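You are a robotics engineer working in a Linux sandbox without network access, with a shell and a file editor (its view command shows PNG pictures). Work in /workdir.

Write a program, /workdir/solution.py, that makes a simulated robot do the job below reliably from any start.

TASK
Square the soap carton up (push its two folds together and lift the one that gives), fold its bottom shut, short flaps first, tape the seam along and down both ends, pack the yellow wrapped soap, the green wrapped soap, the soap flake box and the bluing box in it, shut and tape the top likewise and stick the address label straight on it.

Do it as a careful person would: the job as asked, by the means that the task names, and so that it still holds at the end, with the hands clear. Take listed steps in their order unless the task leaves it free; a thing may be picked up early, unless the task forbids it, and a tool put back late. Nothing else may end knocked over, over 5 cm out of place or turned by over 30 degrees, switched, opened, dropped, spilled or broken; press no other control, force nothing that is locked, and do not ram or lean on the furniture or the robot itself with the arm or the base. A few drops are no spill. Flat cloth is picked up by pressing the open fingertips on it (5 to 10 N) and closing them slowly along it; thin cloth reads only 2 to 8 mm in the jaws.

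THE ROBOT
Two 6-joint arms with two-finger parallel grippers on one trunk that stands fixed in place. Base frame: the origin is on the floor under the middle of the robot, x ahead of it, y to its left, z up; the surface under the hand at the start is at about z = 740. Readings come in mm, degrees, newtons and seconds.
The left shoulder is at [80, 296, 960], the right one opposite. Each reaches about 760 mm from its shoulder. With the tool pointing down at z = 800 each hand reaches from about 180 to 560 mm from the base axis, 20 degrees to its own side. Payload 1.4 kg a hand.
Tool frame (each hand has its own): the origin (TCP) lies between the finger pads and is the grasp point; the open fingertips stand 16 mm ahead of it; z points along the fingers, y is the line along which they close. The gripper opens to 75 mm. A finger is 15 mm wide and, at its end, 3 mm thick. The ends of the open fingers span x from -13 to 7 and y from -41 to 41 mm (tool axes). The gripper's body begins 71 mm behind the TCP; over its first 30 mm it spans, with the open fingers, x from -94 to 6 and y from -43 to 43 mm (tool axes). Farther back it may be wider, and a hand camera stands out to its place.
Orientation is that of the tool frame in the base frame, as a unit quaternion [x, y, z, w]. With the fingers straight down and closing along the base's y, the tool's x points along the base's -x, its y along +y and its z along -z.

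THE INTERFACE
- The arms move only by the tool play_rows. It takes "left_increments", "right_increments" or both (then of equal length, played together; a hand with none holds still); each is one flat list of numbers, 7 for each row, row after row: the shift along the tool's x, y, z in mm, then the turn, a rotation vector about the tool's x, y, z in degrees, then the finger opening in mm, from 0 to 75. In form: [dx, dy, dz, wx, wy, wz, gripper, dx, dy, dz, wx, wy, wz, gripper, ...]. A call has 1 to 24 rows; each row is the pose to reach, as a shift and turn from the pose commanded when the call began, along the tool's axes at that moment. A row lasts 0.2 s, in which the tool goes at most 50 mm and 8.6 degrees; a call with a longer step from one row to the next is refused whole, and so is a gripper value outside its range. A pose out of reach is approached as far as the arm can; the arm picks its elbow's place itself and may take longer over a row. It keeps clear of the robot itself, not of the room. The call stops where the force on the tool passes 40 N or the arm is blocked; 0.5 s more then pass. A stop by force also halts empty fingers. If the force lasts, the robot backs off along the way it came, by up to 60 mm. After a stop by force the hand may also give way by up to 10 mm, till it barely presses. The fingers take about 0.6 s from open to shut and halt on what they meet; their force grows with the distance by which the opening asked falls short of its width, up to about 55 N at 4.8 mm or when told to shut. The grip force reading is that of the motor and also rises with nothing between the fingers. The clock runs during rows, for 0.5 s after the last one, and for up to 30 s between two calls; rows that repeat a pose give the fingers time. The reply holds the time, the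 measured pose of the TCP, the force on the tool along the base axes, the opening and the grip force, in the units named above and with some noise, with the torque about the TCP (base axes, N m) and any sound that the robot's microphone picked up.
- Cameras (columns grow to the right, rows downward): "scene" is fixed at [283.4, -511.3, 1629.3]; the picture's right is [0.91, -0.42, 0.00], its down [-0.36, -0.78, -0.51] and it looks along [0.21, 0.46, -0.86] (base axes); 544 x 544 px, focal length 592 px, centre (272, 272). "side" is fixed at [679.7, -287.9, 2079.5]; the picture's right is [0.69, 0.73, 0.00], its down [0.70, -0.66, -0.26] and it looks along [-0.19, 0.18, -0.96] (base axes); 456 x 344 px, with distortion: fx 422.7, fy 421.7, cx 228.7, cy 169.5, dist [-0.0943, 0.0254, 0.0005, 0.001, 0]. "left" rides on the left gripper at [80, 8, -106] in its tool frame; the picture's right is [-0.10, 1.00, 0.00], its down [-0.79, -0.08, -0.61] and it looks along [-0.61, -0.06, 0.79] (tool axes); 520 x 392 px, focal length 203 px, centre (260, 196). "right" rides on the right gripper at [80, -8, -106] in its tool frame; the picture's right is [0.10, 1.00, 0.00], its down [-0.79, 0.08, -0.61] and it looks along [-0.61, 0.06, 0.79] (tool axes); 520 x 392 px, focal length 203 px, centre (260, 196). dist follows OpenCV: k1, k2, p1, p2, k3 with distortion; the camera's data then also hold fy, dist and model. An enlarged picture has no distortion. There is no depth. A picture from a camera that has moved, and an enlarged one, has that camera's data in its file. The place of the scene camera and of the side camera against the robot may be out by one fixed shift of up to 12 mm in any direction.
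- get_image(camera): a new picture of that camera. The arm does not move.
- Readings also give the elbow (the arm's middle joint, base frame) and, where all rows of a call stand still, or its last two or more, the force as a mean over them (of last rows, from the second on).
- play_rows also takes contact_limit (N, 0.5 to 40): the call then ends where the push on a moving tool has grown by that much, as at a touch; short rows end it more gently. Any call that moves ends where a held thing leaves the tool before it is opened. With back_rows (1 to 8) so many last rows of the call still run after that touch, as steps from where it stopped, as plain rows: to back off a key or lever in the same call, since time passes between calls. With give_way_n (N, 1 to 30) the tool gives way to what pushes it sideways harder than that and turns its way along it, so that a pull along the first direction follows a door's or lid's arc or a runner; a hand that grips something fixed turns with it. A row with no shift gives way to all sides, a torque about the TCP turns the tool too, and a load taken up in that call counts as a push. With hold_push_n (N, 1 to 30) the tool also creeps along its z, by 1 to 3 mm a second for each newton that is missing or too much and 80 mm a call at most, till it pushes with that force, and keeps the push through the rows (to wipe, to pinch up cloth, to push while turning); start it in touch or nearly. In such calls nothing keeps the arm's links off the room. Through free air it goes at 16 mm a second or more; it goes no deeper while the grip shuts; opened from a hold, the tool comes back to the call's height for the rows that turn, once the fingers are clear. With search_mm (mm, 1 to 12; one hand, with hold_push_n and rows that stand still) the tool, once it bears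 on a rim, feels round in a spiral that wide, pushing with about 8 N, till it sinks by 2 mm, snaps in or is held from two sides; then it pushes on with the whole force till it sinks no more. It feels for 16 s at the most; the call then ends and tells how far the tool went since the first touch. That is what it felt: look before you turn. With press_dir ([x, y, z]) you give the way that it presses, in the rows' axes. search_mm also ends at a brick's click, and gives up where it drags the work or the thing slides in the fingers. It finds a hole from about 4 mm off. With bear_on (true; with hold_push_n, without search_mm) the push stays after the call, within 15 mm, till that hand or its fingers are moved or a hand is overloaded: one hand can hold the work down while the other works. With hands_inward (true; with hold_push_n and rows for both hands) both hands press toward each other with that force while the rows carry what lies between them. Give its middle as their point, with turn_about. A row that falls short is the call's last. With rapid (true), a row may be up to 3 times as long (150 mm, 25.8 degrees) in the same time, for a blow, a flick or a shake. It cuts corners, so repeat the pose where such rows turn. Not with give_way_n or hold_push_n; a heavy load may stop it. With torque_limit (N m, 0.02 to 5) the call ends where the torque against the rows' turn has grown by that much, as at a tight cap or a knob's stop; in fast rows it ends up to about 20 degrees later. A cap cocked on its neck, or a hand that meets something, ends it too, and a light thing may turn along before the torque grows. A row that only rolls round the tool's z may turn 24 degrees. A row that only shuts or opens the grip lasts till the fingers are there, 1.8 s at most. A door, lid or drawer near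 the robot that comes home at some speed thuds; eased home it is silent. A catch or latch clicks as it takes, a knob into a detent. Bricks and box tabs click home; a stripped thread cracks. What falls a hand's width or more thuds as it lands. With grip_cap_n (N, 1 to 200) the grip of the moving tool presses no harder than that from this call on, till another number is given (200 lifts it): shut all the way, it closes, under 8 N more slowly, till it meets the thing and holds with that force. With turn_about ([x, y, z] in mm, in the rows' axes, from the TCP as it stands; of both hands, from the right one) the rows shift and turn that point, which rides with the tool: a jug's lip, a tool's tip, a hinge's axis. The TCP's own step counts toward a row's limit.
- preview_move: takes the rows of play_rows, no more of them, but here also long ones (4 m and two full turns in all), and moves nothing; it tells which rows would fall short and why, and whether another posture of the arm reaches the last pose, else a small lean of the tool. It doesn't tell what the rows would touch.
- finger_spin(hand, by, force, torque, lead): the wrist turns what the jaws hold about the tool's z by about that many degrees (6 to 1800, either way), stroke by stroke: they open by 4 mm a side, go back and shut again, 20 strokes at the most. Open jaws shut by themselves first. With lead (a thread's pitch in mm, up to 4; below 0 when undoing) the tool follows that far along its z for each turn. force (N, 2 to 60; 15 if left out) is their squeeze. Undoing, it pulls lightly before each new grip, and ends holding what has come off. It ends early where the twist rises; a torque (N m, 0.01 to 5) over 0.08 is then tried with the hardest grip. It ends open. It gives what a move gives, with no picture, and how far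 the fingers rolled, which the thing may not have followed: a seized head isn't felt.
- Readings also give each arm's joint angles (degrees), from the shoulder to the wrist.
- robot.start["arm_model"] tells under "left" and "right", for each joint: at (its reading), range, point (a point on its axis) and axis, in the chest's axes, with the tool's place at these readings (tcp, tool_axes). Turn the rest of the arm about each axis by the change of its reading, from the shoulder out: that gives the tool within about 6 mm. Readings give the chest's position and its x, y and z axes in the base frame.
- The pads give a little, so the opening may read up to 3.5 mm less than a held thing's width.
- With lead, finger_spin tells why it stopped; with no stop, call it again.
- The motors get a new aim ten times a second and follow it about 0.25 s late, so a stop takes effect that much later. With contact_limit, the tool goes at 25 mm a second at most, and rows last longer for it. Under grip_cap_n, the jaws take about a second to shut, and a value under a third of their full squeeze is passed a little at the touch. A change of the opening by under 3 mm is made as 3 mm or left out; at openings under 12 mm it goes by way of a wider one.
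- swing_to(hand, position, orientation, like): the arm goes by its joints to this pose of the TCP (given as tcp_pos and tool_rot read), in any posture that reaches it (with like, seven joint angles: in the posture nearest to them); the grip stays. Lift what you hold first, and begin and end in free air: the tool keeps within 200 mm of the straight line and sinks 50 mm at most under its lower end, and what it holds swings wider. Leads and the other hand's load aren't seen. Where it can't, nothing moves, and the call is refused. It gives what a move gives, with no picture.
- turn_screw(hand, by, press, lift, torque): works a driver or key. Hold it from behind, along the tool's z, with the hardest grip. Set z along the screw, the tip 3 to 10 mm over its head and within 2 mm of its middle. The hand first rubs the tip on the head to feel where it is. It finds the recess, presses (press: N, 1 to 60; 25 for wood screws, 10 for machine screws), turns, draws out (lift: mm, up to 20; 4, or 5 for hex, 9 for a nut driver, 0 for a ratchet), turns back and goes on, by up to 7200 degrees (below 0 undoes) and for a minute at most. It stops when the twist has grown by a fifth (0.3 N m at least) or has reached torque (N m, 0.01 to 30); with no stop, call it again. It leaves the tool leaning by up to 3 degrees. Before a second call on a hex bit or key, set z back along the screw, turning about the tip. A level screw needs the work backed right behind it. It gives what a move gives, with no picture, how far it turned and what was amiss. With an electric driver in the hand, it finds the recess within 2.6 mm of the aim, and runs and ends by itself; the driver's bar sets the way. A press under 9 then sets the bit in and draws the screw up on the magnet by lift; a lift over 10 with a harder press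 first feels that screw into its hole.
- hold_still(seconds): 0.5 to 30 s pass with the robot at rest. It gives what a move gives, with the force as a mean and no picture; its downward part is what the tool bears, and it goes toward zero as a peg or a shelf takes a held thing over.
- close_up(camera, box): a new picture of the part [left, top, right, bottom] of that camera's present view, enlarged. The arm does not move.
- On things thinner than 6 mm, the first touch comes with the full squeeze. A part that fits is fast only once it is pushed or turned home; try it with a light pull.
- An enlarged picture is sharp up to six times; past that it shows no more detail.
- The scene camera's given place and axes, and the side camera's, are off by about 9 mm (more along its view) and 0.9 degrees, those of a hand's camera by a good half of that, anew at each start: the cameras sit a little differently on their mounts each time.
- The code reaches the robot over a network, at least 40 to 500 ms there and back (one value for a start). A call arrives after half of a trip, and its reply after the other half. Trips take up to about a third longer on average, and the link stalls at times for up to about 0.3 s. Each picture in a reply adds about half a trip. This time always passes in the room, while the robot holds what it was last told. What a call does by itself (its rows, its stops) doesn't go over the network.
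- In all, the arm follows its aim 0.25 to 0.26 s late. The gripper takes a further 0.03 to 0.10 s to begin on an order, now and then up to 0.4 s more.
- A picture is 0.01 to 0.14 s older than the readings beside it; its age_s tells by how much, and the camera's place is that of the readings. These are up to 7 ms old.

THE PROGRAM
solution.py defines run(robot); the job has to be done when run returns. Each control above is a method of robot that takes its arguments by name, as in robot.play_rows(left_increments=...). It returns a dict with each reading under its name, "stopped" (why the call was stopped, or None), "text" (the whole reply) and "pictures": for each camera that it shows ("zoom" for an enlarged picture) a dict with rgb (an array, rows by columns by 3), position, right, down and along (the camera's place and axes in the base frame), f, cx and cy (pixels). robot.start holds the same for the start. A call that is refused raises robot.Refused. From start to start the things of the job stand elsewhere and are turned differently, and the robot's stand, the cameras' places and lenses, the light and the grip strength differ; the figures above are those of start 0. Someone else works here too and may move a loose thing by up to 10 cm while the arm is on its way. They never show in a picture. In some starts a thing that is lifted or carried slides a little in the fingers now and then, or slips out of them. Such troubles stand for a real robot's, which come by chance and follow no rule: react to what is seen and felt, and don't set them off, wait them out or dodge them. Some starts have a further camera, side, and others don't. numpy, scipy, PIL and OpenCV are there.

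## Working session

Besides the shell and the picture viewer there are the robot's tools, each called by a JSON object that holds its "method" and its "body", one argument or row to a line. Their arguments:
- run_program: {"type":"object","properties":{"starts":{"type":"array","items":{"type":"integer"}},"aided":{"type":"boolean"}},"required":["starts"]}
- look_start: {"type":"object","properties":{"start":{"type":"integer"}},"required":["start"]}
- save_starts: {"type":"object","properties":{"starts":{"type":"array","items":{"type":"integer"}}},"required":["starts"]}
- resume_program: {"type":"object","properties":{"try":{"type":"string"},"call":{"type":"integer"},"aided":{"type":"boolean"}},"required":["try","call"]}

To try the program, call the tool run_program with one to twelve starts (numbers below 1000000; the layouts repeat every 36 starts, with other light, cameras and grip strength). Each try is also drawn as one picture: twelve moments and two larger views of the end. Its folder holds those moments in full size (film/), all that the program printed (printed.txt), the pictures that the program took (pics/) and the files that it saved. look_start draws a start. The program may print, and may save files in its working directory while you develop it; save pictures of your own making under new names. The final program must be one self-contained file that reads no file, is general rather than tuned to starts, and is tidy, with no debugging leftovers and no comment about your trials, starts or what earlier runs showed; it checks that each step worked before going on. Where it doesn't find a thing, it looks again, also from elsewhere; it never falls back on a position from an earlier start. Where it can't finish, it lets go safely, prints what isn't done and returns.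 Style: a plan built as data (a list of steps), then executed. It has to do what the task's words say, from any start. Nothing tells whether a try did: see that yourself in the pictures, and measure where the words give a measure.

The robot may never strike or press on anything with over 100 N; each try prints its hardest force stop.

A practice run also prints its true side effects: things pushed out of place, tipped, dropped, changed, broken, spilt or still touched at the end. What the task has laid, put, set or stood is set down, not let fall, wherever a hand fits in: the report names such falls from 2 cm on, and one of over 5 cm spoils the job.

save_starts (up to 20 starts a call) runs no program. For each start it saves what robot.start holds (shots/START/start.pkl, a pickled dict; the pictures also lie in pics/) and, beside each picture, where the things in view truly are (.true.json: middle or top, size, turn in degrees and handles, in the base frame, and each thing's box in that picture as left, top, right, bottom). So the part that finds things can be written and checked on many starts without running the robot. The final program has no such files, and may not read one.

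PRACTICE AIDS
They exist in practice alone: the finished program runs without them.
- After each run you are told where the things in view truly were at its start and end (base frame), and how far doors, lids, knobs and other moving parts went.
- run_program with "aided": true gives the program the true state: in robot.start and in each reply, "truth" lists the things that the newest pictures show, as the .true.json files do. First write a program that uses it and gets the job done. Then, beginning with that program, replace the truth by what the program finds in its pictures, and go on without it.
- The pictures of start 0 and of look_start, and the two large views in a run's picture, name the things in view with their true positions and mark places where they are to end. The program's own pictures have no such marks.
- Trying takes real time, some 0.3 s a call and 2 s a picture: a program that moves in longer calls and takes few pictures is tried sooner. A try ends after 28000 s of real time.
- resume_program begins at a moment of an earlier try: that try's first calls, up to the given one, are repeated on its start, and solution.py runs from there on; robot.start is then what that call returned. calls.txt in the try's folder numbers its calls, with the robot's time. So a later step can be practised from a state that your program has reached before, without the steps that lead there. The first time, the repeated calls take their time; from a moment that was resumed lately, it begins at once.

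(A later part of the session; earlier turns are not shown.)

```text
truly, at the end (base frame, mm): soap carton middle [491.0, -133.0, 792.0], turned -56.0 degrees; wrapped soap middle [457.0, -178.0, 765.0], turned -55.0 degrees; wrapped soap middle [399.0, -219.0, 765.0], turned 125.0 degrees; soap flake box middle [462.0, -179.0, 803.0], turned 122.0 degrees; bluing box middle [402.0, -214.0, 800.0], turned -54.0 degrees; address label middle [388.0, -210.0, 845.0], turned -145.0 degrees; soap carton back wall middle [351.0, -235.0, 792.0], turned to 91.8 degrees (shut 90.0, open 0.0); soap carton back top flap middle [386.0, -211.0, 843.0], turned to 90.1 degrees (shut 90.0, open 0.0); soap carton right top flap middle [464.0, -250.0, 839.0], turned to 89.8 degrees (shut 90.0, open 0.0); soap carton back bottom flap middle [386.0, -211.0, 742.0], turned to 90.0 degrees (shut 90.0, open 0.0); soap carton left top flap middle [376.0, -117.0, 828.0], turned to 104.9 degrees (shut 90.0, open 0.0); soap carton right wall middle [490.0, -285.0, 792.0], turned to 88.2 degrees (shut 90.0, open 0.0); soap carton front top flap middle [455.0, -157.0, 843.0], turned to 89.9 degrees (shut 90.0, open 0.0); soap carton left wall middle [352.0, -84.0, 792.0], turned to 88.2 degrees (shut 90.0, open 0.0); soap carton left bottom flap middle [377.0, -118.0, 752.0], turned to 97.9 degrees (shut 90.0, open 0.0); soap carton front bottom flap middle [455.0, -157.0, 742.0], turned to 90.0 degrees (shut 90.0, open 0.0)
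truly, parts that move: soap carton left wall turns from 90 (shut) to 0 (open) degrees: 2 at the start, 2 to 134.7 on the way, 88.2 at the end; soap carton left bottom flap turns from 90 (shut) to 0 (open) degrees: 0 at the start, 0 to 172 on the way, 97.9 at the end; soap carton front bottom flap turns from 90 (shut) to 0 (open) degrees: 0 at the start, -1.6 to 90.6 on the way, 90 at the end; soap carton left top flap turns from 90 (shut) to 0 (open) degrees: 0 at the start, 0 to 172 on the way, 104.9 at the end; soap carton front top flap turns from 90 (shut) to 0 (open) degrees: 0 at the start, -0.2 to 90 on the way, 89.9 at the end; soap carton back wall turns from 90 (shut) to 0 (open) degrees: 178 at the start, 45.3 to 178 on the way, 91.8 at the end; soap carton back bottom flap turns from 90 (shut) to 0 (open) degrees: 0 at the start, -2.5 to 90.6 on the way, 90 at the end; soap carton back top flap turns from 90 (shut) to 0 (open) degrees: 0 at the start, -0.7 to 90.3 on the way, 90.1 at the end
tape the bottom: the tape does not run the whole way
The carton is packed, taped and labelled.

start 141: the program ran to its end; ended at 1290 s after 778 calls; force stops 0; side effects: none; picture: runs/075_start141/film.png
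truly, at the start (base frame, mm): wrapped soap middle [307.0, -15.0, 759.0], turned 121.0 degrees; soap carton inside top [267.0, -214.0, 828.0], turned -90.0 degrees; wrapped soap middle [267.0, 155.0, 759.0], turned 37.0 degrees; soap flake box middle [461.0, -26.0, 759.0], turned -72.0 degrees; bluing box middle [395.0, 95.0, 756.0], turned -57.0 degrees; address label middle [504.0, 123.0, 815.0], turned -73.0 degrees; soap carton left wall middle [311.0, -179.0, 749.0], turned to 2.0 degrees (shut 90.0, open 0.0); soap carton left top flap middle [401.0, -180.0, 749.0], turned to 0.0 degrees (shut 90.0, open 0.0); soap carton front top flap middle [405.0, -215.0, 742.0], turned to 0.0 degrees (shut 90.0, open 0.0); soap carton left bottom flap middle [221.0, -179.0, 749.0], turned to 0.0 degrees (shut 90.0, open 0.0); soap carton front bottom flap middle [217.0, -214.0, 742.0], turned to 0.0 degrees (shut 90.0, open 0.0); soap carton back wall middle [310.0, -384.0, 752.0], turned to 178.0 degrees (shut 90.0, open 0.0); soap carton back top flap middle [404.0, -385.0, 752.0], turned to 0.0 degrees (shut 90.0, open 0.0); soap carton back bottom flap middle [216.0, -384.0, 752.0], turned to 0.0 degrees (shut 90.0, open 0.0); soap carton right wall middle [310.0, -420.0, 745.0], turned to 2.0 degrees (shut 90.0, open 0.0); soap carton right top flap middle [400.0, -420.0, 745.0], turned to -0.0 degrees (shut 90.0, open 0.0)
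truly, at the end (base frame, mm): soap carton middle [493.0, -139.0, 792.0], turned -50.0 degrees; wrapped soap middle [464.0, -184.0, 765.0], turned 131.0 degrees; soap carton inside top [426.0, -194.0, 748.0], turned -50.0 degrees; wrapped soap middle [410.0, -230.0, 765.0], turned -52.0 degrees; soap flake box middle [469.0, -185.0, 803.0], turned 128.0 degrees; bluing box middle [412.0, -226.0, 800.0], turned 130.0 degrees; address label middle [394.0, -219.0, 845.0], turned -141.0 degrees; soap carton back wall middle [360.0, -251.0, 792.0], turned to 90.4 degrees (shut 90.0, open 0.0); soap carton back top flap middle [393.0, -223.0, 843.0], turned to 90.2 degrees (shut 90.0, open 0.0); soap carton right top flap middle [476.0, -255.0, 839.0], turned to 89.9 degrees (shut 90.0, open 0.0); soap carton left top flap middle [375.0, -133.0, 828.0], turned to 104.8 degrees (shut 90.0, open 0.0); soap carton back bottom flap middle [393.0, -223.0, 742.0], turned to 90.0 degrees (shut 90.0, open 0.0); soap carton front top flap middle [460.0, -167.0, 843.0], turned to 90.2 degrees (shut 90.0, open 0.0); soap carton right wall middle [504.0, -289.0, 792.0], turned to 89.6 degrees (shut 90.0, open 0.0); soap carton left wall middle [348.0, -101.0, 792.0], turned to 89.6 degrees (shut 90.0, open 0.0); soap carton left bottom flap middle [376.0, -134.0, 752.0], turned to 98.1 degrees (shut 90.0, open 0.0)
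truly, parts that move: soap carton left wall turns from 90 (shut) to 0 (open) degrees: 2 at the start, 2 to 134.4 on the way, 89.6 at the end; soap carton left top flap turns from 90 (shut) to 0 (open) degrees: 0 at the start, 0 to 172 on the way, 104.8 at the end; soap carton front top flap turns from 90 (shut) to 0 (open) degrees: 0 at the start, -0.8 to 90.3 on the way, 90.2 at the end; soap carton left bottom flap turns from 90 (shut) to 0 (open) degrees: 0 at the start, 0 to 172 on the way, 98.1 at the end; soap carton front bottom flap turns from 90 (shut) to 0 (open) degrees: 0 at the start, -0.6 to 91 on the way, 90 at the end; soap carton back wall turns from 90 (shut) to 0 (open) degrees: 178 at the start, 45.6 to 178 on the way, 90.4 at the end; soap carton back top flap turns from 90 (shut) to 0 (open) degrees: 0 at the start, -0.7 to 90.3 on the way, 90.2 at the end; soap carton back bottom flap turns from 90 (shut) to 0 (open) degrees: 0 at the start, -1.6 to 90.9 on the way, 90 at the end
tape the bottom: the tape does not run the whole way
pack the bluing box: stopped: stopped in row 4 (left hand): the held thing left the tool; the commanded pose is now the measured one
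The carton is packed, taped and labelled.

start 142: the program ran to its end; ended at 1066 s after 664 calls; force stops 0; side effects: none; picture: runs/075_start142/film.png
truly, at the start (base frame, mm): soap carton middle [537.0, -190.0, 742.0], turned -100.0 degrees; wrapped soap middle [449.0, 3.0, 759.0], turned 18.0 degrees; soap carton inside top [493.0, -183.0, 828.0], turned -100.0 degrees; wrapped soap middle [349.0, 28.0, 759.0], turned -91.0 degrees; soap flake box middle [551.0, 134.0, 759.0], turned 75.0 degrees; bluing box middle [464.0, 199.0, 756.0], turned -78.0 degrees; address label middle [657.0, 82.0, 815.0], turned -109.0 degrees; soap carton front bottom flap middle [444.0, -174.0, 742.0], turned to 0.0 degrees (shut 90.0, open 0.0); soap carton left bottom flap middle [454.0, -140.0, 749.0], turned to 0.0 degrees (shut 90.0, open 0.0); soap carton back bottom flap middle [415.0, -341.0, 752.0], turned to 0.0 degrees (shut 90.0, open 0.0); soap carton left wall middle [543.0, -156.0, 749.0], turned to 2.0 degrees (shut 90.0, open 0.0); soap carton back wall middle [507.0, -358.0, 752.0], turned to 178.0 degrees (shut 90.0, open 0.0); soap carton left top flap middle [631.0, -171.0, 749.0], turned to 0.0 degrees (shut 90.0, open 0.0); soap carton front top flap middle [629.0, -207.0, 742.0], turned to 0.0 degrees (shut 90.0, open 0.0); soap carton back top flap middle [600.0, -374.0, 752.0], turned to 0.0 degrees (shut 90.0, open 0.0)
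truly, at the end (base frame, mm): soap carton middle [531.0, -122.0, 792.0], turned -62.0 degrees; wrapped soap middle [495.0, -163.0, 765.0], turned -63.0 degrees; wrapped soap middle [434.0, -197.0, 765.0], turned 118.0 degrees; soap flake box middle [505.0, -158.0, 803.0], turned 117.0 degrees; bluing box middle [433.0, -194.0, 800.0], turned 117.0 degrees; address label middle [657.0, 82.0, 815.0], turned -109.0 degrees; soap carton back top flap middle [405.0, -196.0, 876.0], turned to 40.0 degrees (shut 90.0, open 0.0); soap carton back wall middle [380.0, -208.0, 792.0], turned to 92.3 degrees (shut 90.0, open 0.0); soap carton right top flap middle [491.0, -236.0, 840.0], turned to 88.7 degrees (shut 90.0, open 0.0); soap carton right wall middle [512.0, -274.0, 792.0], turned to 87.7 degrees (shut 90.0, open 0.0); soap carton back bottom flap middle [419.0, -188.0, 742.0], turned to 90.0 degrees (shut 90.0, open 0.0); soap carton left top flap middle [420.0, -94.0, 828.0], turned to 104.3 degrees (shut 90.0, open 0.0); soap carton left wall middle [399.0, -57.0, 792.0], turned to 87.7 degrees (shut 90.0, open 0.0); soap carton right bottom flap middle [491.0, -236.0, 745.0], turned to 89.7 degrees (shut 90.0, open 0.0); soap carton front top flap middle [506.0, -136.0, 875.0], turned to 42.0 degrees (shut 90.0, open 0.0); soap carton left bottom flap middle [421.0, -95.0, 751.0], turned to 97.2 degrees (shut 90.0, open 0.0)
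truly, parts that move: soap carton front bottom flap turns from 90 (shut) to 0 (open) degrees: 0 at the start, -1.5 to 90.6 on the way, 90 at the end; soap carton left bottom flap turns from 90 (shut) to 0 (open) degrees: 0 at the start, 0 to 172 on the way, 97.2 at the end; soap carton back bottom flap turns from 90 (shut) to 0 (open) degrees: 0 at the start, -1.4 to 90.4 on the way, 90 at the end; soap carton left wall turns from 90 (shut) to 0 (open) degrees: 2 at the start, 2 to 134.5 on the way, 87.7 at the end; soap carton back wall turns from 90 (shut) to 0 (open) degrees: 178 at the start, 45.5 to 178 on the way, 92.3 at the end; soap carton left top flap turns from 90 (shut) to 0 (open) degrees: 0 at the start, 0 to 172 on the way, 104.3 at the end; soap carton front top flap turns from 90 (shut) to 0 (open) degrees: 0 at the start, -2.1 to 76.7 on the way, 42 at the end; soap carton back top flap turns from 90 (shut) to 0 (open) degrees: 0 at the start, -1.2 to 72.2 on the way, 40 at the end
pack the bluing box: the fingers missed the bluing box
tape the top: the long flaps do not go down
tape the top: the long flaps do not go down
tape the top: the long flaps do not go down
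tape the top: the long flaps do not go down
Not done: tape the top; put the tape gun back; stick the label on; check the label

start 131: the program ran to its end; ended at 1440 s after 787 calls; force stops 0; side effects: none; picture: runs/075_start131/film.png
truly, at the start (base frame, mm): wrapped soap middle [383.0, -46.0, 759.0], turned 17.0 degrees; soap carton inside top [391.0, -326.0, 828.0], turned -66.0 degrees; wrapped soap middle [435.0, 76.0, 759.0], turned -18.0 degrees; soap flake box middle [524.0, -40.0, 759.0], turned -93.0 degrees; bluing box middle [632.0, 101.0, 756.0], turned 37.0 degrees; address label middle [664.0, -23.0, 815.0], turned -90.0 degrees; soap carton left bottom flap middle [336.0, -313.0, 749.0], turned to 0.0 degrees (shut 90.0, open 0.0); soap carton left wall middle [417.0, -276.0, 749.0], turned to 2.0 degrees (shut 90.0, open 0.0); soap carton front bottom flap middle [346.0, -346.0, 742.0], turned to 0.0 degrees (shut 90.0, open 0.0); soap carton left top flap middle [499.0, -239.0, 749.0], turned to 0.0 degrees (shut 90.0, open 0.0); soap carton front top flap middle [517.0, -269.0, 742.0], turned to 0.0 degrees (shut 90.0, open 0.0); soap carton back bottom flap middle [416.0, -501.0, 752.0], turned to 0.0 degrees (shut 90.0, open 0.0); soap carton back wall middle [502.0, -462.0, 752.0], turned to 178.0 degrees (shut 90.0, open 0.0); soap carton back top flap middle [587.0, -424.0, 752.0], turned to 0.0 degrees (shut 90.0, open 0.0); soap carton right bottom flap middle [434.0, -531.0, 745.0], turned to -0.0 degrees (shut 90.0, open 0.0)
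truly, at the end (base frame, mm): soap carton middle [490.0, -136.0, 792.0], turned -48.0 degrees; wrapped soap middle [465.0, -183.0, 765.0], turned 133.0 degrees; wrapped soap middle [412.0, -229.0, 765.0], turned 131.0 degrees; soap flake box middle [465.0, -182.0, 803.0], turned 131.0 degrees; bluing box middle [412.0, -229.0, 800.0], turned 133.0 degrees; address label middle [398.0, -223.0, 845.0], turned -138.0 degrees; soap carton back wall middle [361.0, -253.0, 792.0], turned to 90.7 degrees (shut 90.0, open 0.0); soap carton back top flap middle [393.0, -224.0, 843.0], turned to 90.2 degrees (shut 90.0, open 0.0); soap carton right top flap middle [477.0, -254.0, 839.0], turned to 89.9 degrees (shut 90.0, open 0.0); soap carton left top flap middle [373.0, -134.0, 828.0], turned to 104.8 degrees (shut 90.0, open 0.0); soap carton back bottom flap middle [393.0, -224.0, 742.0], turned to 90.0 degrees (shut 90.0, open 0.0); soap carton front top flap middle [458.0, -165.0, 843.0], turned to 90.2 degrees (shut 90.0, open 0.0); soap carton right wall middle [506.0, -286.0, 792.0], turned to 89.3 degrees (shut 90.0, open 0.0); soap carton left wall middle [345.0, -103.0, 792.0], turned to 89.3 degrees (shut 90.0, open 0.0); soap carton left bottom flap middle [373.0, -135.0, 752.0], turned to 98.2 degrees (shut 90.0, open 0.0); soap carton front bottom flap middle [458.0, -165.0, 742.0], turned to 90.0 degrees (shut 90.0, open 0.0)
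truly, parts that move: soap carton left bottom flap turns from 90 (shut) to 0 (open) degrees: 0 at the start, 0 to 172 on the way, 98.2 at the end; soap carton left wall turns from 90 (shut) to 0 (open) degrees: 2 at the start, 2 to 135 on the way, 89.3 at the end; soap carton front bottom flap turns from 90 (shut) to 0 (open) degrees: 0 at the start, 0 to 90.9 on the way, 90 at the end; soap carton left top flap turns from 90 (shut) to 0 (open) degrees: 0 at the start, 0 to 172 on the way, 104.8 at the end; soap carton front top flap turns from 90 (shut) to 0 (open) degrees: 0 at the start, -1.4 to 90.3 on the way, 90.2 at the end; soap carton back bottom flap turns from 90 (shut) to 0 (open) degrees: 0 at the start, -0.6 to 90.6 on the way, 90 at the end; soap carton back wall turns from 90 (shut) to 0 (open) degrees: 178 at the start, 45 to 178 on the way, 90.7 at the end; soap carton back top flap turns from 90 (shut) to 0 (open) degrees: 0 at the start, 0 to 90.3 on the way, 90.2 at the end
pack the green wrapped soap: stopped: stopped in row 4 (right hand): the held thing left the tool; the commanded pose is now the measured one
pack the green wrapped soap: stopped: stopped in row 4 (right hand): the held thing left the tool; the commanded pose is now the measured one
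The carton is packed, taped and labelled.

start 134: the program ran to its end; ended at 1238 s after 724 calls; force stops 0; side effects: none; picture: runs/075_start134/film.png
truly, at the start (base frame, mm): soap carton middle [495.0, -249.0, 742.0], turned -81.0 degrees; wrapped soap middle [470.0, 101.0, 759.0], turned 2.0 degrees; soap carton inside top [451.0, -256.0, 828.0], turned -81.0 degrees; wrapped soap middle [370.0, 197.0, 759.0], turned -160.0 degrees; soap flake box middle [506.0, -19.0, 759.0], turned 155.0 degrees; bluing box middle [337.0, 44.0, 756.0], turned 61.0 degrees; address label middle [576.0, 106.0, 815.0], turned -80.0 degrees; soap carton left bottom flap middle [401.0, -228.0, 749.0], turned to 0.0 degrees (shut 90.0, open 0.0); soap carton front bottom flap middle [402.0, -263.0, 742.0], turned to 0.0 degrees (shut 90.0, open 0.0); soap carton left wall middle [489.0, -214.0, 749.0], turned to 2.0 degrees (shut 90.0, open 0.0); soap carton back bottom flap middle [429.0, -431.0, 752.0], turned to 0.0 degrees (shut 90.0, open 0.0); soap carton left top flap middle [578.0, -200.0, 749.0], turned to 0.0 degrees (shut 90.0, open 0.0); soap carton back wall middle [522.0, -416.0, 752.0], turned to 178.0 degrees (shut 90.0, open 0.0); soap carton front top flap middle [588.0, -234.0, 742.0], turned to 0.0 degrees (shut 90.0, open 0.0); soap carton back top flap middle [614.0, -402.0, 752.0], turned to 0.0 degrees (shut 90.0, open 0.0)
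truly, at the end (base frame, mm): soap carton middle [534.0, -102.0, 792.0], turned -58.0 degrees; wrapped soap middle [502.0, -143.0, 765.0], turned 121.0 degrees; soap carton inside top [461.0, -148.0, 748.0], turned -58.0 degrees; wrapped soap middle [442.0, -180.0, 765.0], turned -58.0 degrees; soap flake box middle [501.0, -143.0, 803.0], turned -57.0 degrees; bluing box middle [440.0, -181.0, 800.0], turned 124.0 degrees; address label middle [426.0, -174.0, 845.0], turned -149.0 degrees; soap carton back wall middle [390.0, -198.0, 792.0], turned to 91.2 degrees (shut 90.0, open 0.0); soap carton back top flap middle [426.0, -175.0, 843.0], turned to 90.2 degrees (shut 90.0, open 0.0); soap carton right top flap middle [504.0, -217.0, 839.0], turned to 89.9 degrees (shut 90.0, open 0.0); soap carton back bottom flap middle [426.0, -175.0, 742.0], turned to 90.0 degrees (shut 90.0, open 0.0); soap carton right wall middle [527.0, -253.0, 792.0], turned to 88.8 degrees (shut 90.0, open 0.0); soap carton left top flap middle [420.0, -82.0, 828.0], turned to 104.6 degrees (shut 90.0, open 0.0); soap carton left wall middle [396.0, -47.0, 792.0], turned to 88.8 degrees (shut 90.0, open 0.0); soap carton front top flap middle [498.0, -125.0, 843.0], turned to 90.2 degrees (shut 90.0, open 0.0); soap carton left bottom flap middle [420.0, -83.0, 752.0], turned to 97.9 degrees (shut 90.0, open 0.0)
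truly, parts that move: soap carton left bottom flap turns from 90 (shut) to 0 (open) degrees: 0 at the start, 0 to 172 on the way, 97.9 at the end; soap carton front bottom flap turns from 90 (shut) to 0 (open) degrees: 0 at the start, -1.4 to 90.8 on the way, 90 at the end; soap carton left wall turns from 90 (shut) to 0 (open) degrees: 2 at the start, 2 to 134.8 on the way, 88.8 at the end; soap carton back bottom flap turns from 90 (shut) to 0 (open) degrees: 0 at the start, -1.8 to 90.6 on the way, 90 at the end; soap carton left top flap turns from 90 (shut) to 0 (open) degrees: 0 at the start, 0 to 172 on the way, 104.6 at the end; soap carton back wall turns from 90 (shut) to 0 (open) degrees: 178 at the start, 45.2 to 178 on the way, 91.2 at the end; soap carton front top flap turns from 90 (shut) to 0 (open) degrees: 0 at the start, -1.5 to 90.3 on the way, 90.2 at the end; soap carton back top flap turns from 90 (shut) to 0 (open) degrees: 0 at the start, -0.3 to 90.3 on the way, 90.2 at the end
tape the top: the tape does not run the whole way
The carton is packed, taped and labelled.

start 127: the program ran to its end; ended at 1518 s after 703 calls; force stops 0; side effects: none; picture: runs/075_start127/film.png
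truly, at the start (base frame, mm): soap carton middle [538.0, -284.0, 742.0], turned -79.0 degrees; wrapped soap middle [372.0, -88.0, 759.0], turned -118.0 degrees; soap carton inside top [494.0, -292.0, 828.0], turned -79.0 degrees; wrapped soap middle [599.0, 85.0, 759.0], turned 28.0 degrees; soap flake box middle [505.0, -91.0, 759.0], turned 171.0 degrees; bluing box middle [400.0, 58.0, 756.0], turned 41.0 degrees; address label middle [681.0, -48.0, 815.0], turned -110.0 degrees; soap carton left bottom flap middle [443.0, -266.0, 749.0], turned to 0.0 degrees (shut 90.0, open 0.0); soap carton front bottom flap middle [445.0, -301.0, 742.0], turned to 0.0 degrees (shut 90.0, open 0.0); soap carton left wall middle [531.0, -250.0, 749.0], turned to 2.0 degrees (shut 90.0, open 0.0); soap carton back bottom flap middle [476.0, -468.0, 752.0], turned to 0.0 degrees (shut 90.0, open 0.0); soap carton back wall middle [569.0, -451.0, 752.0], turned to 178.0 degrees (shut 90.0, open 0.0); soap carton left top flap middle [620.0, -233.0, 749.0], turned to 0.0 degrees (shut 90.0, open 0.0); soap carton front top flap middle [630.0, -267.0, 742.0], turned to 0.0 degrees (shut 90.0, open 0.0); soap carton back top flap middle [661.0, -434.0, 752.0], turned to 0.0 degrees (shut 90.0, open 0.0)
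truly, at the end (base frame, mm): soap carton middle [497.0, -145.0, 792.0], turned -56.0 degrees; wrapped soap middle [466.0, -187.0, 765.0], turned 125.0 degrees; soap carton inside top [425.0, -193.0, 748.0], turned -56.0 degrees; wrapped soap middle [405.0, -227.0, 765.0], turned -57.0 degrees; soap flake box middle [466.0, -185.0, 803.0], turned -58.0 degrees; bluing box middle [403.0, -229.0, 800.0], turned 125.0 degrees; address label middle [392.0, -221.0, 845.0], turned -146.0 degrees; soap carton back wall middle [354.0, -243.0, 792.0], turned to 90.2 degrees (shut 90.0, open 0.0); soap carton back top flap middle [389.0, -218.0, 843.0], turned to 90.1 degrees (shut 90.0, open 0.0); soap carton right top flap middle [469.0, -259.0, 839.0], turned to 89.8 degrees (shut 90.0, open 0.0); soap carton back bottom flap middle [389.0, -218.0, 742.0], turned to 90.0 degrees (shut 90.0, open 0.0); soap carton left top flap middle [380.0, -127.0, 828.0], turned to 105.0 degrees (shut 90.0, open 0.0); soap carton right wall middle [494.0, -294.0, 792.0], turned to 89.8 degrees (shut 90.0, open 0.0); soap carton front top flap middle [461.0, -169.0, 843.0], turned to 89.9 degrees (shut 90.0, open 0.0); soap carton left wall middle [356.0, -93.0, 792.0], turned to 89.8 degrees (shut 90.0, open 0.0); soap carton left bottom flap middle [381.0, -128.0, 752.0], turned to 98.6 degrees (shut 90.0, open 0.0)
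truly, parts that move: soap carton left bottom flap turns from 90 (shut) to 0 (open) degrees: 0 at the start, 0 to 172 on the way, 98.6 at the end; soap carton front bottom flap turns from 90 (shut) to 0 (open) degrees: 0 at the start, -1.1 to 91.1 on the way, 90 at the end; soap carton left wall turns from 90 (shut) to 0 (open) degrees: 2 at the start, 2 to 135 on the way, 89.8 at the end; soap carton back bottom flap turns from 90 (shut) to 0 (open) degrees: 0 at the start, -0.2 to 91 on the way, 90 at the end; soap carton back wall turns from 90 (shut) to 0 (open) degrees: 178 at the start, 45 to 178 on the way, 90.2 at the end; soap carton left top flap turns from 90 (shut) to 0 (open) degrees: 0 at the start, 0 to 172 on the way, 105 at the end; soap carton front top flap turns from 90 (shut) to 0 (open) degrees: 0 at the start, -0.6 to 90 on the way, 89.9 at the end; soap carton back top flap turns from 90 (shut) to 0 (open) degrees: 0 at the start, -0.9 to 90.3 on the way, 90.1 at the end
The carton is packed, taped and labelled.

start 125: the program ran to its end; ended at 1148 s after 685 calls; force stops 0; side effects: none; picture: runs/075_start125/film.png
truly, at the start (base frame, mm): soap carton middle [439.0, -228.0, 742.0], turned -90.0 degrees; wrapped soap middle [317.0, -32.0, 759.0], turned 7.0 degrees; soap carton inside top [394.0, -228.0, 828.0], turned -90.0 degrees; wrapped soap middle [517.0, 172.0, 759.0], turned 22.0 degrees; soap flake box middle [452.0, -10.0, 759.0], turned 174.0 degrees; bluing box middle [322.0, 131.0, 756.0], turned 13.0 degrees; address label middle [616.0, -19.0, 815.0], turned -107.0 degrees; soap carton left bottom flap middle [349.0, -192.0, 749.0], turned to 0.0 degrees (shut 90.0, open 0.0); soap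 carton front bottom flap middle [345.0, -227.0, 742.0], turned to 0.0 degrees (shut 90.0, open 0.0); soap carton left wall middle [439.0, -192.0, 749.0], turned to 2.0 degrees (shut 90.0, open 0.0); soap carton left top flap middle [529.0, -193.0, 749.0], turned to 0.0 degrees (shut 90.0, open 0.0); soap carton back bottom flap middle [345.0, -397.0, 752.0], turned to 0.0 degrees (shut 90.0, open 0.0); soap carton front top flap middle [533.0, -228.0, 742.0], turned to 0.0 degrees (shut 90.0, open 0.0); soap carton back wall middle [439.0, -397.0, 752.0], turned to 178.0 degrees (shut 90.0, open 0.0); soap carton back top flap middle [532.0, -398.0, 752.0], turned to 0.0 degrees (shut 90.0, open 0.0); label feeder middle [640.0, -27.0, 777.0], turned -107.0 degrees
truly, at the end (base frame, mm): soap carton middle [481.0, -127.0, 792.0], turned -51.0 degrees; wrapped soap middle [459.0, -168.0, 765.0], turned -47.0 degrees; wrapped soap middle [395.0, -219.0, 765.0], turned -59.0 degrees; soap flake box middle [454.0, -172.0, 803.0], turned 128.0 degrees; bluing box middle [394.0, -217.0, 800.0], turned 129.0 degrees; address label middle [381.0, -203.0, 845.0], turned -142.0 degrees; soap carton back top flap middle [383.0, -213.0, 843.0], turned to 90.2 degrees (shut 90.0, open 0.0); soap carton back wall middle [349.0, -240.0, 792.0], turned to 92.0 degrees (shut 90.0, open 0.0); soap carton right top flap middle [463.0, -246.0, 839.0], turned to 89.9 degrees (shut 90.0, open 0.0); soap carton back bottom flap middle [383.0, -213.0, 742.0], turned to 90.0 degrees (shut 90.0, open 0.0); soap carton left top flap middle [366.0, -121.0, 828.0], turned to 104.7 degrees (shut 90.0, open 0.0); soap carton right wall middle [491.0, -279.0, 792.0], turned to 88.0 degrees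 (shut 90.0, open 0.0); soap carton front top flap middle [447.0, -154.0, 843.0], turned to 90.2 degrees (shut 90.0, open 0.0); soap carton left wall middle [339.0, -89.0, 792.0], turned to 88.0 degrees (shut 90.0, open 0.0); soap carton left bottom flap middle [367.0, -121.0, 751.0], turned to 97.2 degrees (shut 90.0, open 0.0); soap carton front bottom flap middle [447.0, -154.0, 742.0], turned to 90.0 degrees (shut 90.0, open 0.0)
truly, parts that move: soap carton left bottom flap turns from 90 (shut) to 0 (open) degrees: 0 at the start, 0 to 172 on the way, 97.2 at the end; soap carton front bottom flap turns from 90 (shut) to 0 (open) degrees: 0 at the start, -0.1 to 90.6 on the way, 90 at the end; soap carton left wall turns from 90 (shut) to 0 (open) degrees: 2 at the start, 2 to 135 on the way, 88 at the end; soap carton left top flap turns from 90 (shut) to 0 (open) degrees: 0 at the start, 0 to 172 on the way, 104.7 at the end; soap carton back bottom flap turns from 90 (shut) to 0 (open) degrees: 0 at the start, -0.1 to 90.5 on the way, 90 at the end; soap carton front top flap turns from 90 (shut) to 0 (open) degrees: 0 at the start, -2.9 to 90.3 on the way, 90.2 at the end; soap carton back wall turns from 90 (shut) to 0 (open) degrees: 178 at the start, 45 to 178 on the way, 92 at the end; soap carton back top flap turns from 90 (shut) to 0 (open) degrees: 0 at the start, -1 to 90.3 on the way, 90.2 at the end
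The carton is packed, taped and labelled.
```

```bash
cd /workdir
W=210 dev/lg 075 142 "DONE 16" | grep -vE "^ *(35|72|released|unkept|kept|131|pinched) [lr] " | head -48
```

```text
DONE 16 set the packed carton in its place call 501 t=826.5 real 1138 cpu 171
--- 17 fold the top's short flaps
 crease left [0 25 0 0 15 0 5.4 -0.8 0.2 -37.3] 0.4
 keep [-13.5 -11.6 -90.3 -11.1 -26.7 -73.4 -7.2] 1.2
 weak 0.21
 v0831_carton m=0.21 slr [424.5 -183.8 792.2] 36.7 moved 2 0.9 err [-2.3 -0.1 0.2] 0.5 TRUE [426.8 -183.6 792 ] yaw 36.2 top [0 0 100] walls 87.7 {'bb': 90, 'bt': 1, 'lb': 98, 'rb': 90}
 131 TRUE [427 -184.6 792 ] yaw 36.2 top [0 0 100] walls 87.7 {'bb': 90, 'bt': 1, 'fb': 90, 'lb': 98, 'lt': 134, 'rb': 90}
 kept at 2.8 -5.7
 kept TRUE [429.9 -190.2 792 ] yaw 35.4 top [0 0 100] walls 87.8 {'lb': 98, 'lt': 172, 'rb': 90, 'rt': 100}
 pinched TRUE [429.9 -190.2 792 ] yaw 35.4 top [0 0 100] walls 87.8 {'lb': 98, 'lt': 172, 'rb': 90, 'rt': 100}
 v0861_carton m=0.27 slr [429.5 -192.5 792.2] 35.4 moved 10 1.2 err [-0.5 -2.4 0.2] 0.0 TRUE [430 -190.1 792 ] yaw 35.4 top [0 0 100] walls 87.8 {'bb': 90, 'fb': 90, 'lt': 105, 'rb': 90, 'rt': 100}
DONE 17 fold the top's short flaps call 522 t=864.0 real 1184 cpu 178
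--- 18 fold the top's far long flap
 grip far [19.6 -3.7 -0.8 69.4] 2.4
 v0867_carton m=0.27 slr [428.8 -191.8 792.2] 35.1 moved 1 0.3 {'far': -3} err [-1.3 -1.7 0.2] -0.3 TRUE [430 -190.1 792 ] yaw 35.4 top [0 0 100] walls 87.8 {'bb': 90, 'fb': 90, 'lt': 105, 'rb': 90, 'rt': 100}
 35 TRUE [429.4 -190.9 792 ] yaw 35.8 top [0 0 100] walls 87.7 {'bb': 90, 'ft': 34, 'lt': 105, 'rb': 90, 'rt': 100}
 72 TRUE [429.4 -190.9 792 ] yaw 35.8 top [0 0 100] walls 87.7 {'ft': 68, 'lb': 98, 'lt': 105, 'rb': 90, 'rt': 100}
 released TRUE [429.4 -190.9 792 ] yaw 36.2 top [0 0 100] walls 87.7 {'bb': 90, 'ft': 38, 'lt': 105, 'rb': 90, 'rt': 100}
 v0892_carton m=0.24 slr [429.5 -192.5 792.2] 35.4 moved 1 0.3 {'far': 37} err [0.1 -1.6 0.2] -0.8 TRUE [429.4 -190.9 792 ] yaw 36.2 top [0 0 100] walls 87.7 {'bb': 90, 'ft': 38, 'lb': 98, 'lt': 105, 'rb': 90, 
DONE 18 fold the top's far long flap call 546 t=895.7 real 1226 cpu 182
--- 19 fold the top's near long flap
 grip near [16 6.8 7 70.6] 7.8
 v0898_carton m=0.23 slr [428 -191 792.2] 35.8 moved 2 0.3 {'near': 0} err [-1.4 0.2 0.2] -0.4 TRUE [429.4 -191.2 792 ] yaw 36.2 top [0 0 100] walls 87.7 {'bb': 90, 'fb': 90, 'ft': 38, 'lt': 105, 'rb': 90, 'rt'
 35 TRUE [428.9 -191.7 792 ] yaw 35.4 top [0 0 100] walls 87.7 {'bb': 90, 'bt': 30, 'ft': 38, 'lt': 105, 'rb': 90, 'rt': 100}
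 unkept TRUE [428.3 -192.2 792 ] yaw 34.6 top [0 0 100] walls 87.7 {'bt': 32, 'ft': 38, 'lb': 98, 'lt': 105, 'rb': 90, 'rt': 88}
 72 TRUE [428.6 -191.9 792 ] yaw 34.6 top [0 0 100] walls 87.7 {'bb': 90, 'bt': 72, 'ft': 38, 'lb': 98, 'lt': 105, 'rt': 89}
 released TRUE [429.1 -191.7 792 ] yaw 35.4 top [0 0 100] walls 87.7 {'bt': 40, 'ft': 38, 'lb': 98, 'lt': 105, 'rb': 90, 'rt': 89}
 weak 0.21
 v0920_carton m=0.21 slr [430.2 -197 792.2] 35.8 moved 6 0.0 {'near': 42} err [1.1 -5.3 0.2] 0.6 TRUE [429.1 -191.7 792 ] yaw 35.1 top [0 0 100] walls 87.7 {'bb': 90, 'bt': 40, 'ft': 38, 'lb': 98, 'lt': 105, 'r
DONE 19 fold the top's near long flap call 568 t=927.2 real 1276 cpu 189
--- 20 tape the top
 weak 0.17
 v0931_carton m=0.17 slr [430.2 -196.2 792.2] 36.1 moved 1 0.3 {'far': 36, 'near': 41} err [1.1 -4.6 0.2] 0.7 TRUE [429.1 -191.7 792 ] yaw 35.4 top [0 0 100] walls 87.7 {'bt': 40, 'ft': 38, 'lb': 98, 'lt': 105,
 LAG l 69 F 11.8 press
 alone l t=946 p [406.8 -98.7 862.5] err [39.3 -11.5 46.9] [-5.2 -8.7 1.6] F [2.3 3.5 12.1] op 74.5 room 53
 alone r t=946 p [513.1 -319.1 911.9] err [2.5 -2.2 -0.1] [-0.3 0 -0.2] F [0.3 0.7 -0.2] op 0.0 room 10
 alone TRUE [425.6 -193.1 792 ] yaw 37.4 top [0 0 100] walls 87.7 {'bb': 90, 'bt': 62, 'fb': 90, 'ft': 39, 'lb': 98, 'lt': 105, 'rt': 89}
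 LAG l 101 F 19.2 press
 pressed l t=955 p [379.6 -114.4 866.3] err [38.7 -39.9 74.5] [-10.2 -11.2 0.3] F [-3.4 2.1 18.8] op 55.1 room 55
 pressed r t=955 p [513.4 -319.4 912.4] err [2.8 -2.5 0.4] [-0.3 0 -0.2] F [0.7 0.2 -0.9] op 0.0 room 10
 pressed TRUE [417.4 -200.9 792.2] yaw 42.3 top [0 0 100] walls 87.7 {'bt': 40, 'fb': 90, 'ft': 77, 'lb': 97, 'lt': 104, 'rt': 89}
TROUBLE tape the top the long flaps do not go down [('tape', 2593), ('press_flaps_shut', 2361)]
 l t=955 p [379.6 -114.4 866.3] err [38.7 -39.9 74.5] [-10.2 -11.2 0.3] F [-3.4 2.1 18.8] op 55.1 room 55
 r t=955 p [513.4 -319.4 912.4] err [2.8 -2.5 0.4] [-0.3 0 -0.2] F [0.7 0.2 -0.9] op 0.0 room 10
 weak 0.20
 v0963_carton m=0.20 slr [415.8 -203.5 792.2] 42.5 moved 16 6.4 err [-1.1 -2.9 0.2] 0.2 TRUE [416.9 -200.6 792 ] yaw 42.3 top [0 0 100] walls 87.7 {'bb': 90, 'bt': 40, 'ft': 42, 'lt': 104, 'rb': 90, 'rt': 89}
 v0970_carton m=0.27 slr [418 -200.5 792.2] 42.2 moved 4 0.3 {'far': 43, 'near': 38} err [1.1 -0 0.2] -0.1 TRUE [416.9 -200.5 792 ] yaw 42.3 top [0 0 100] walls 87.7 {'bb': 90, 'bt': 40, 'fb': 90, 'ft': 42, 'lb
 LAG l 73 F 12.6 press
```

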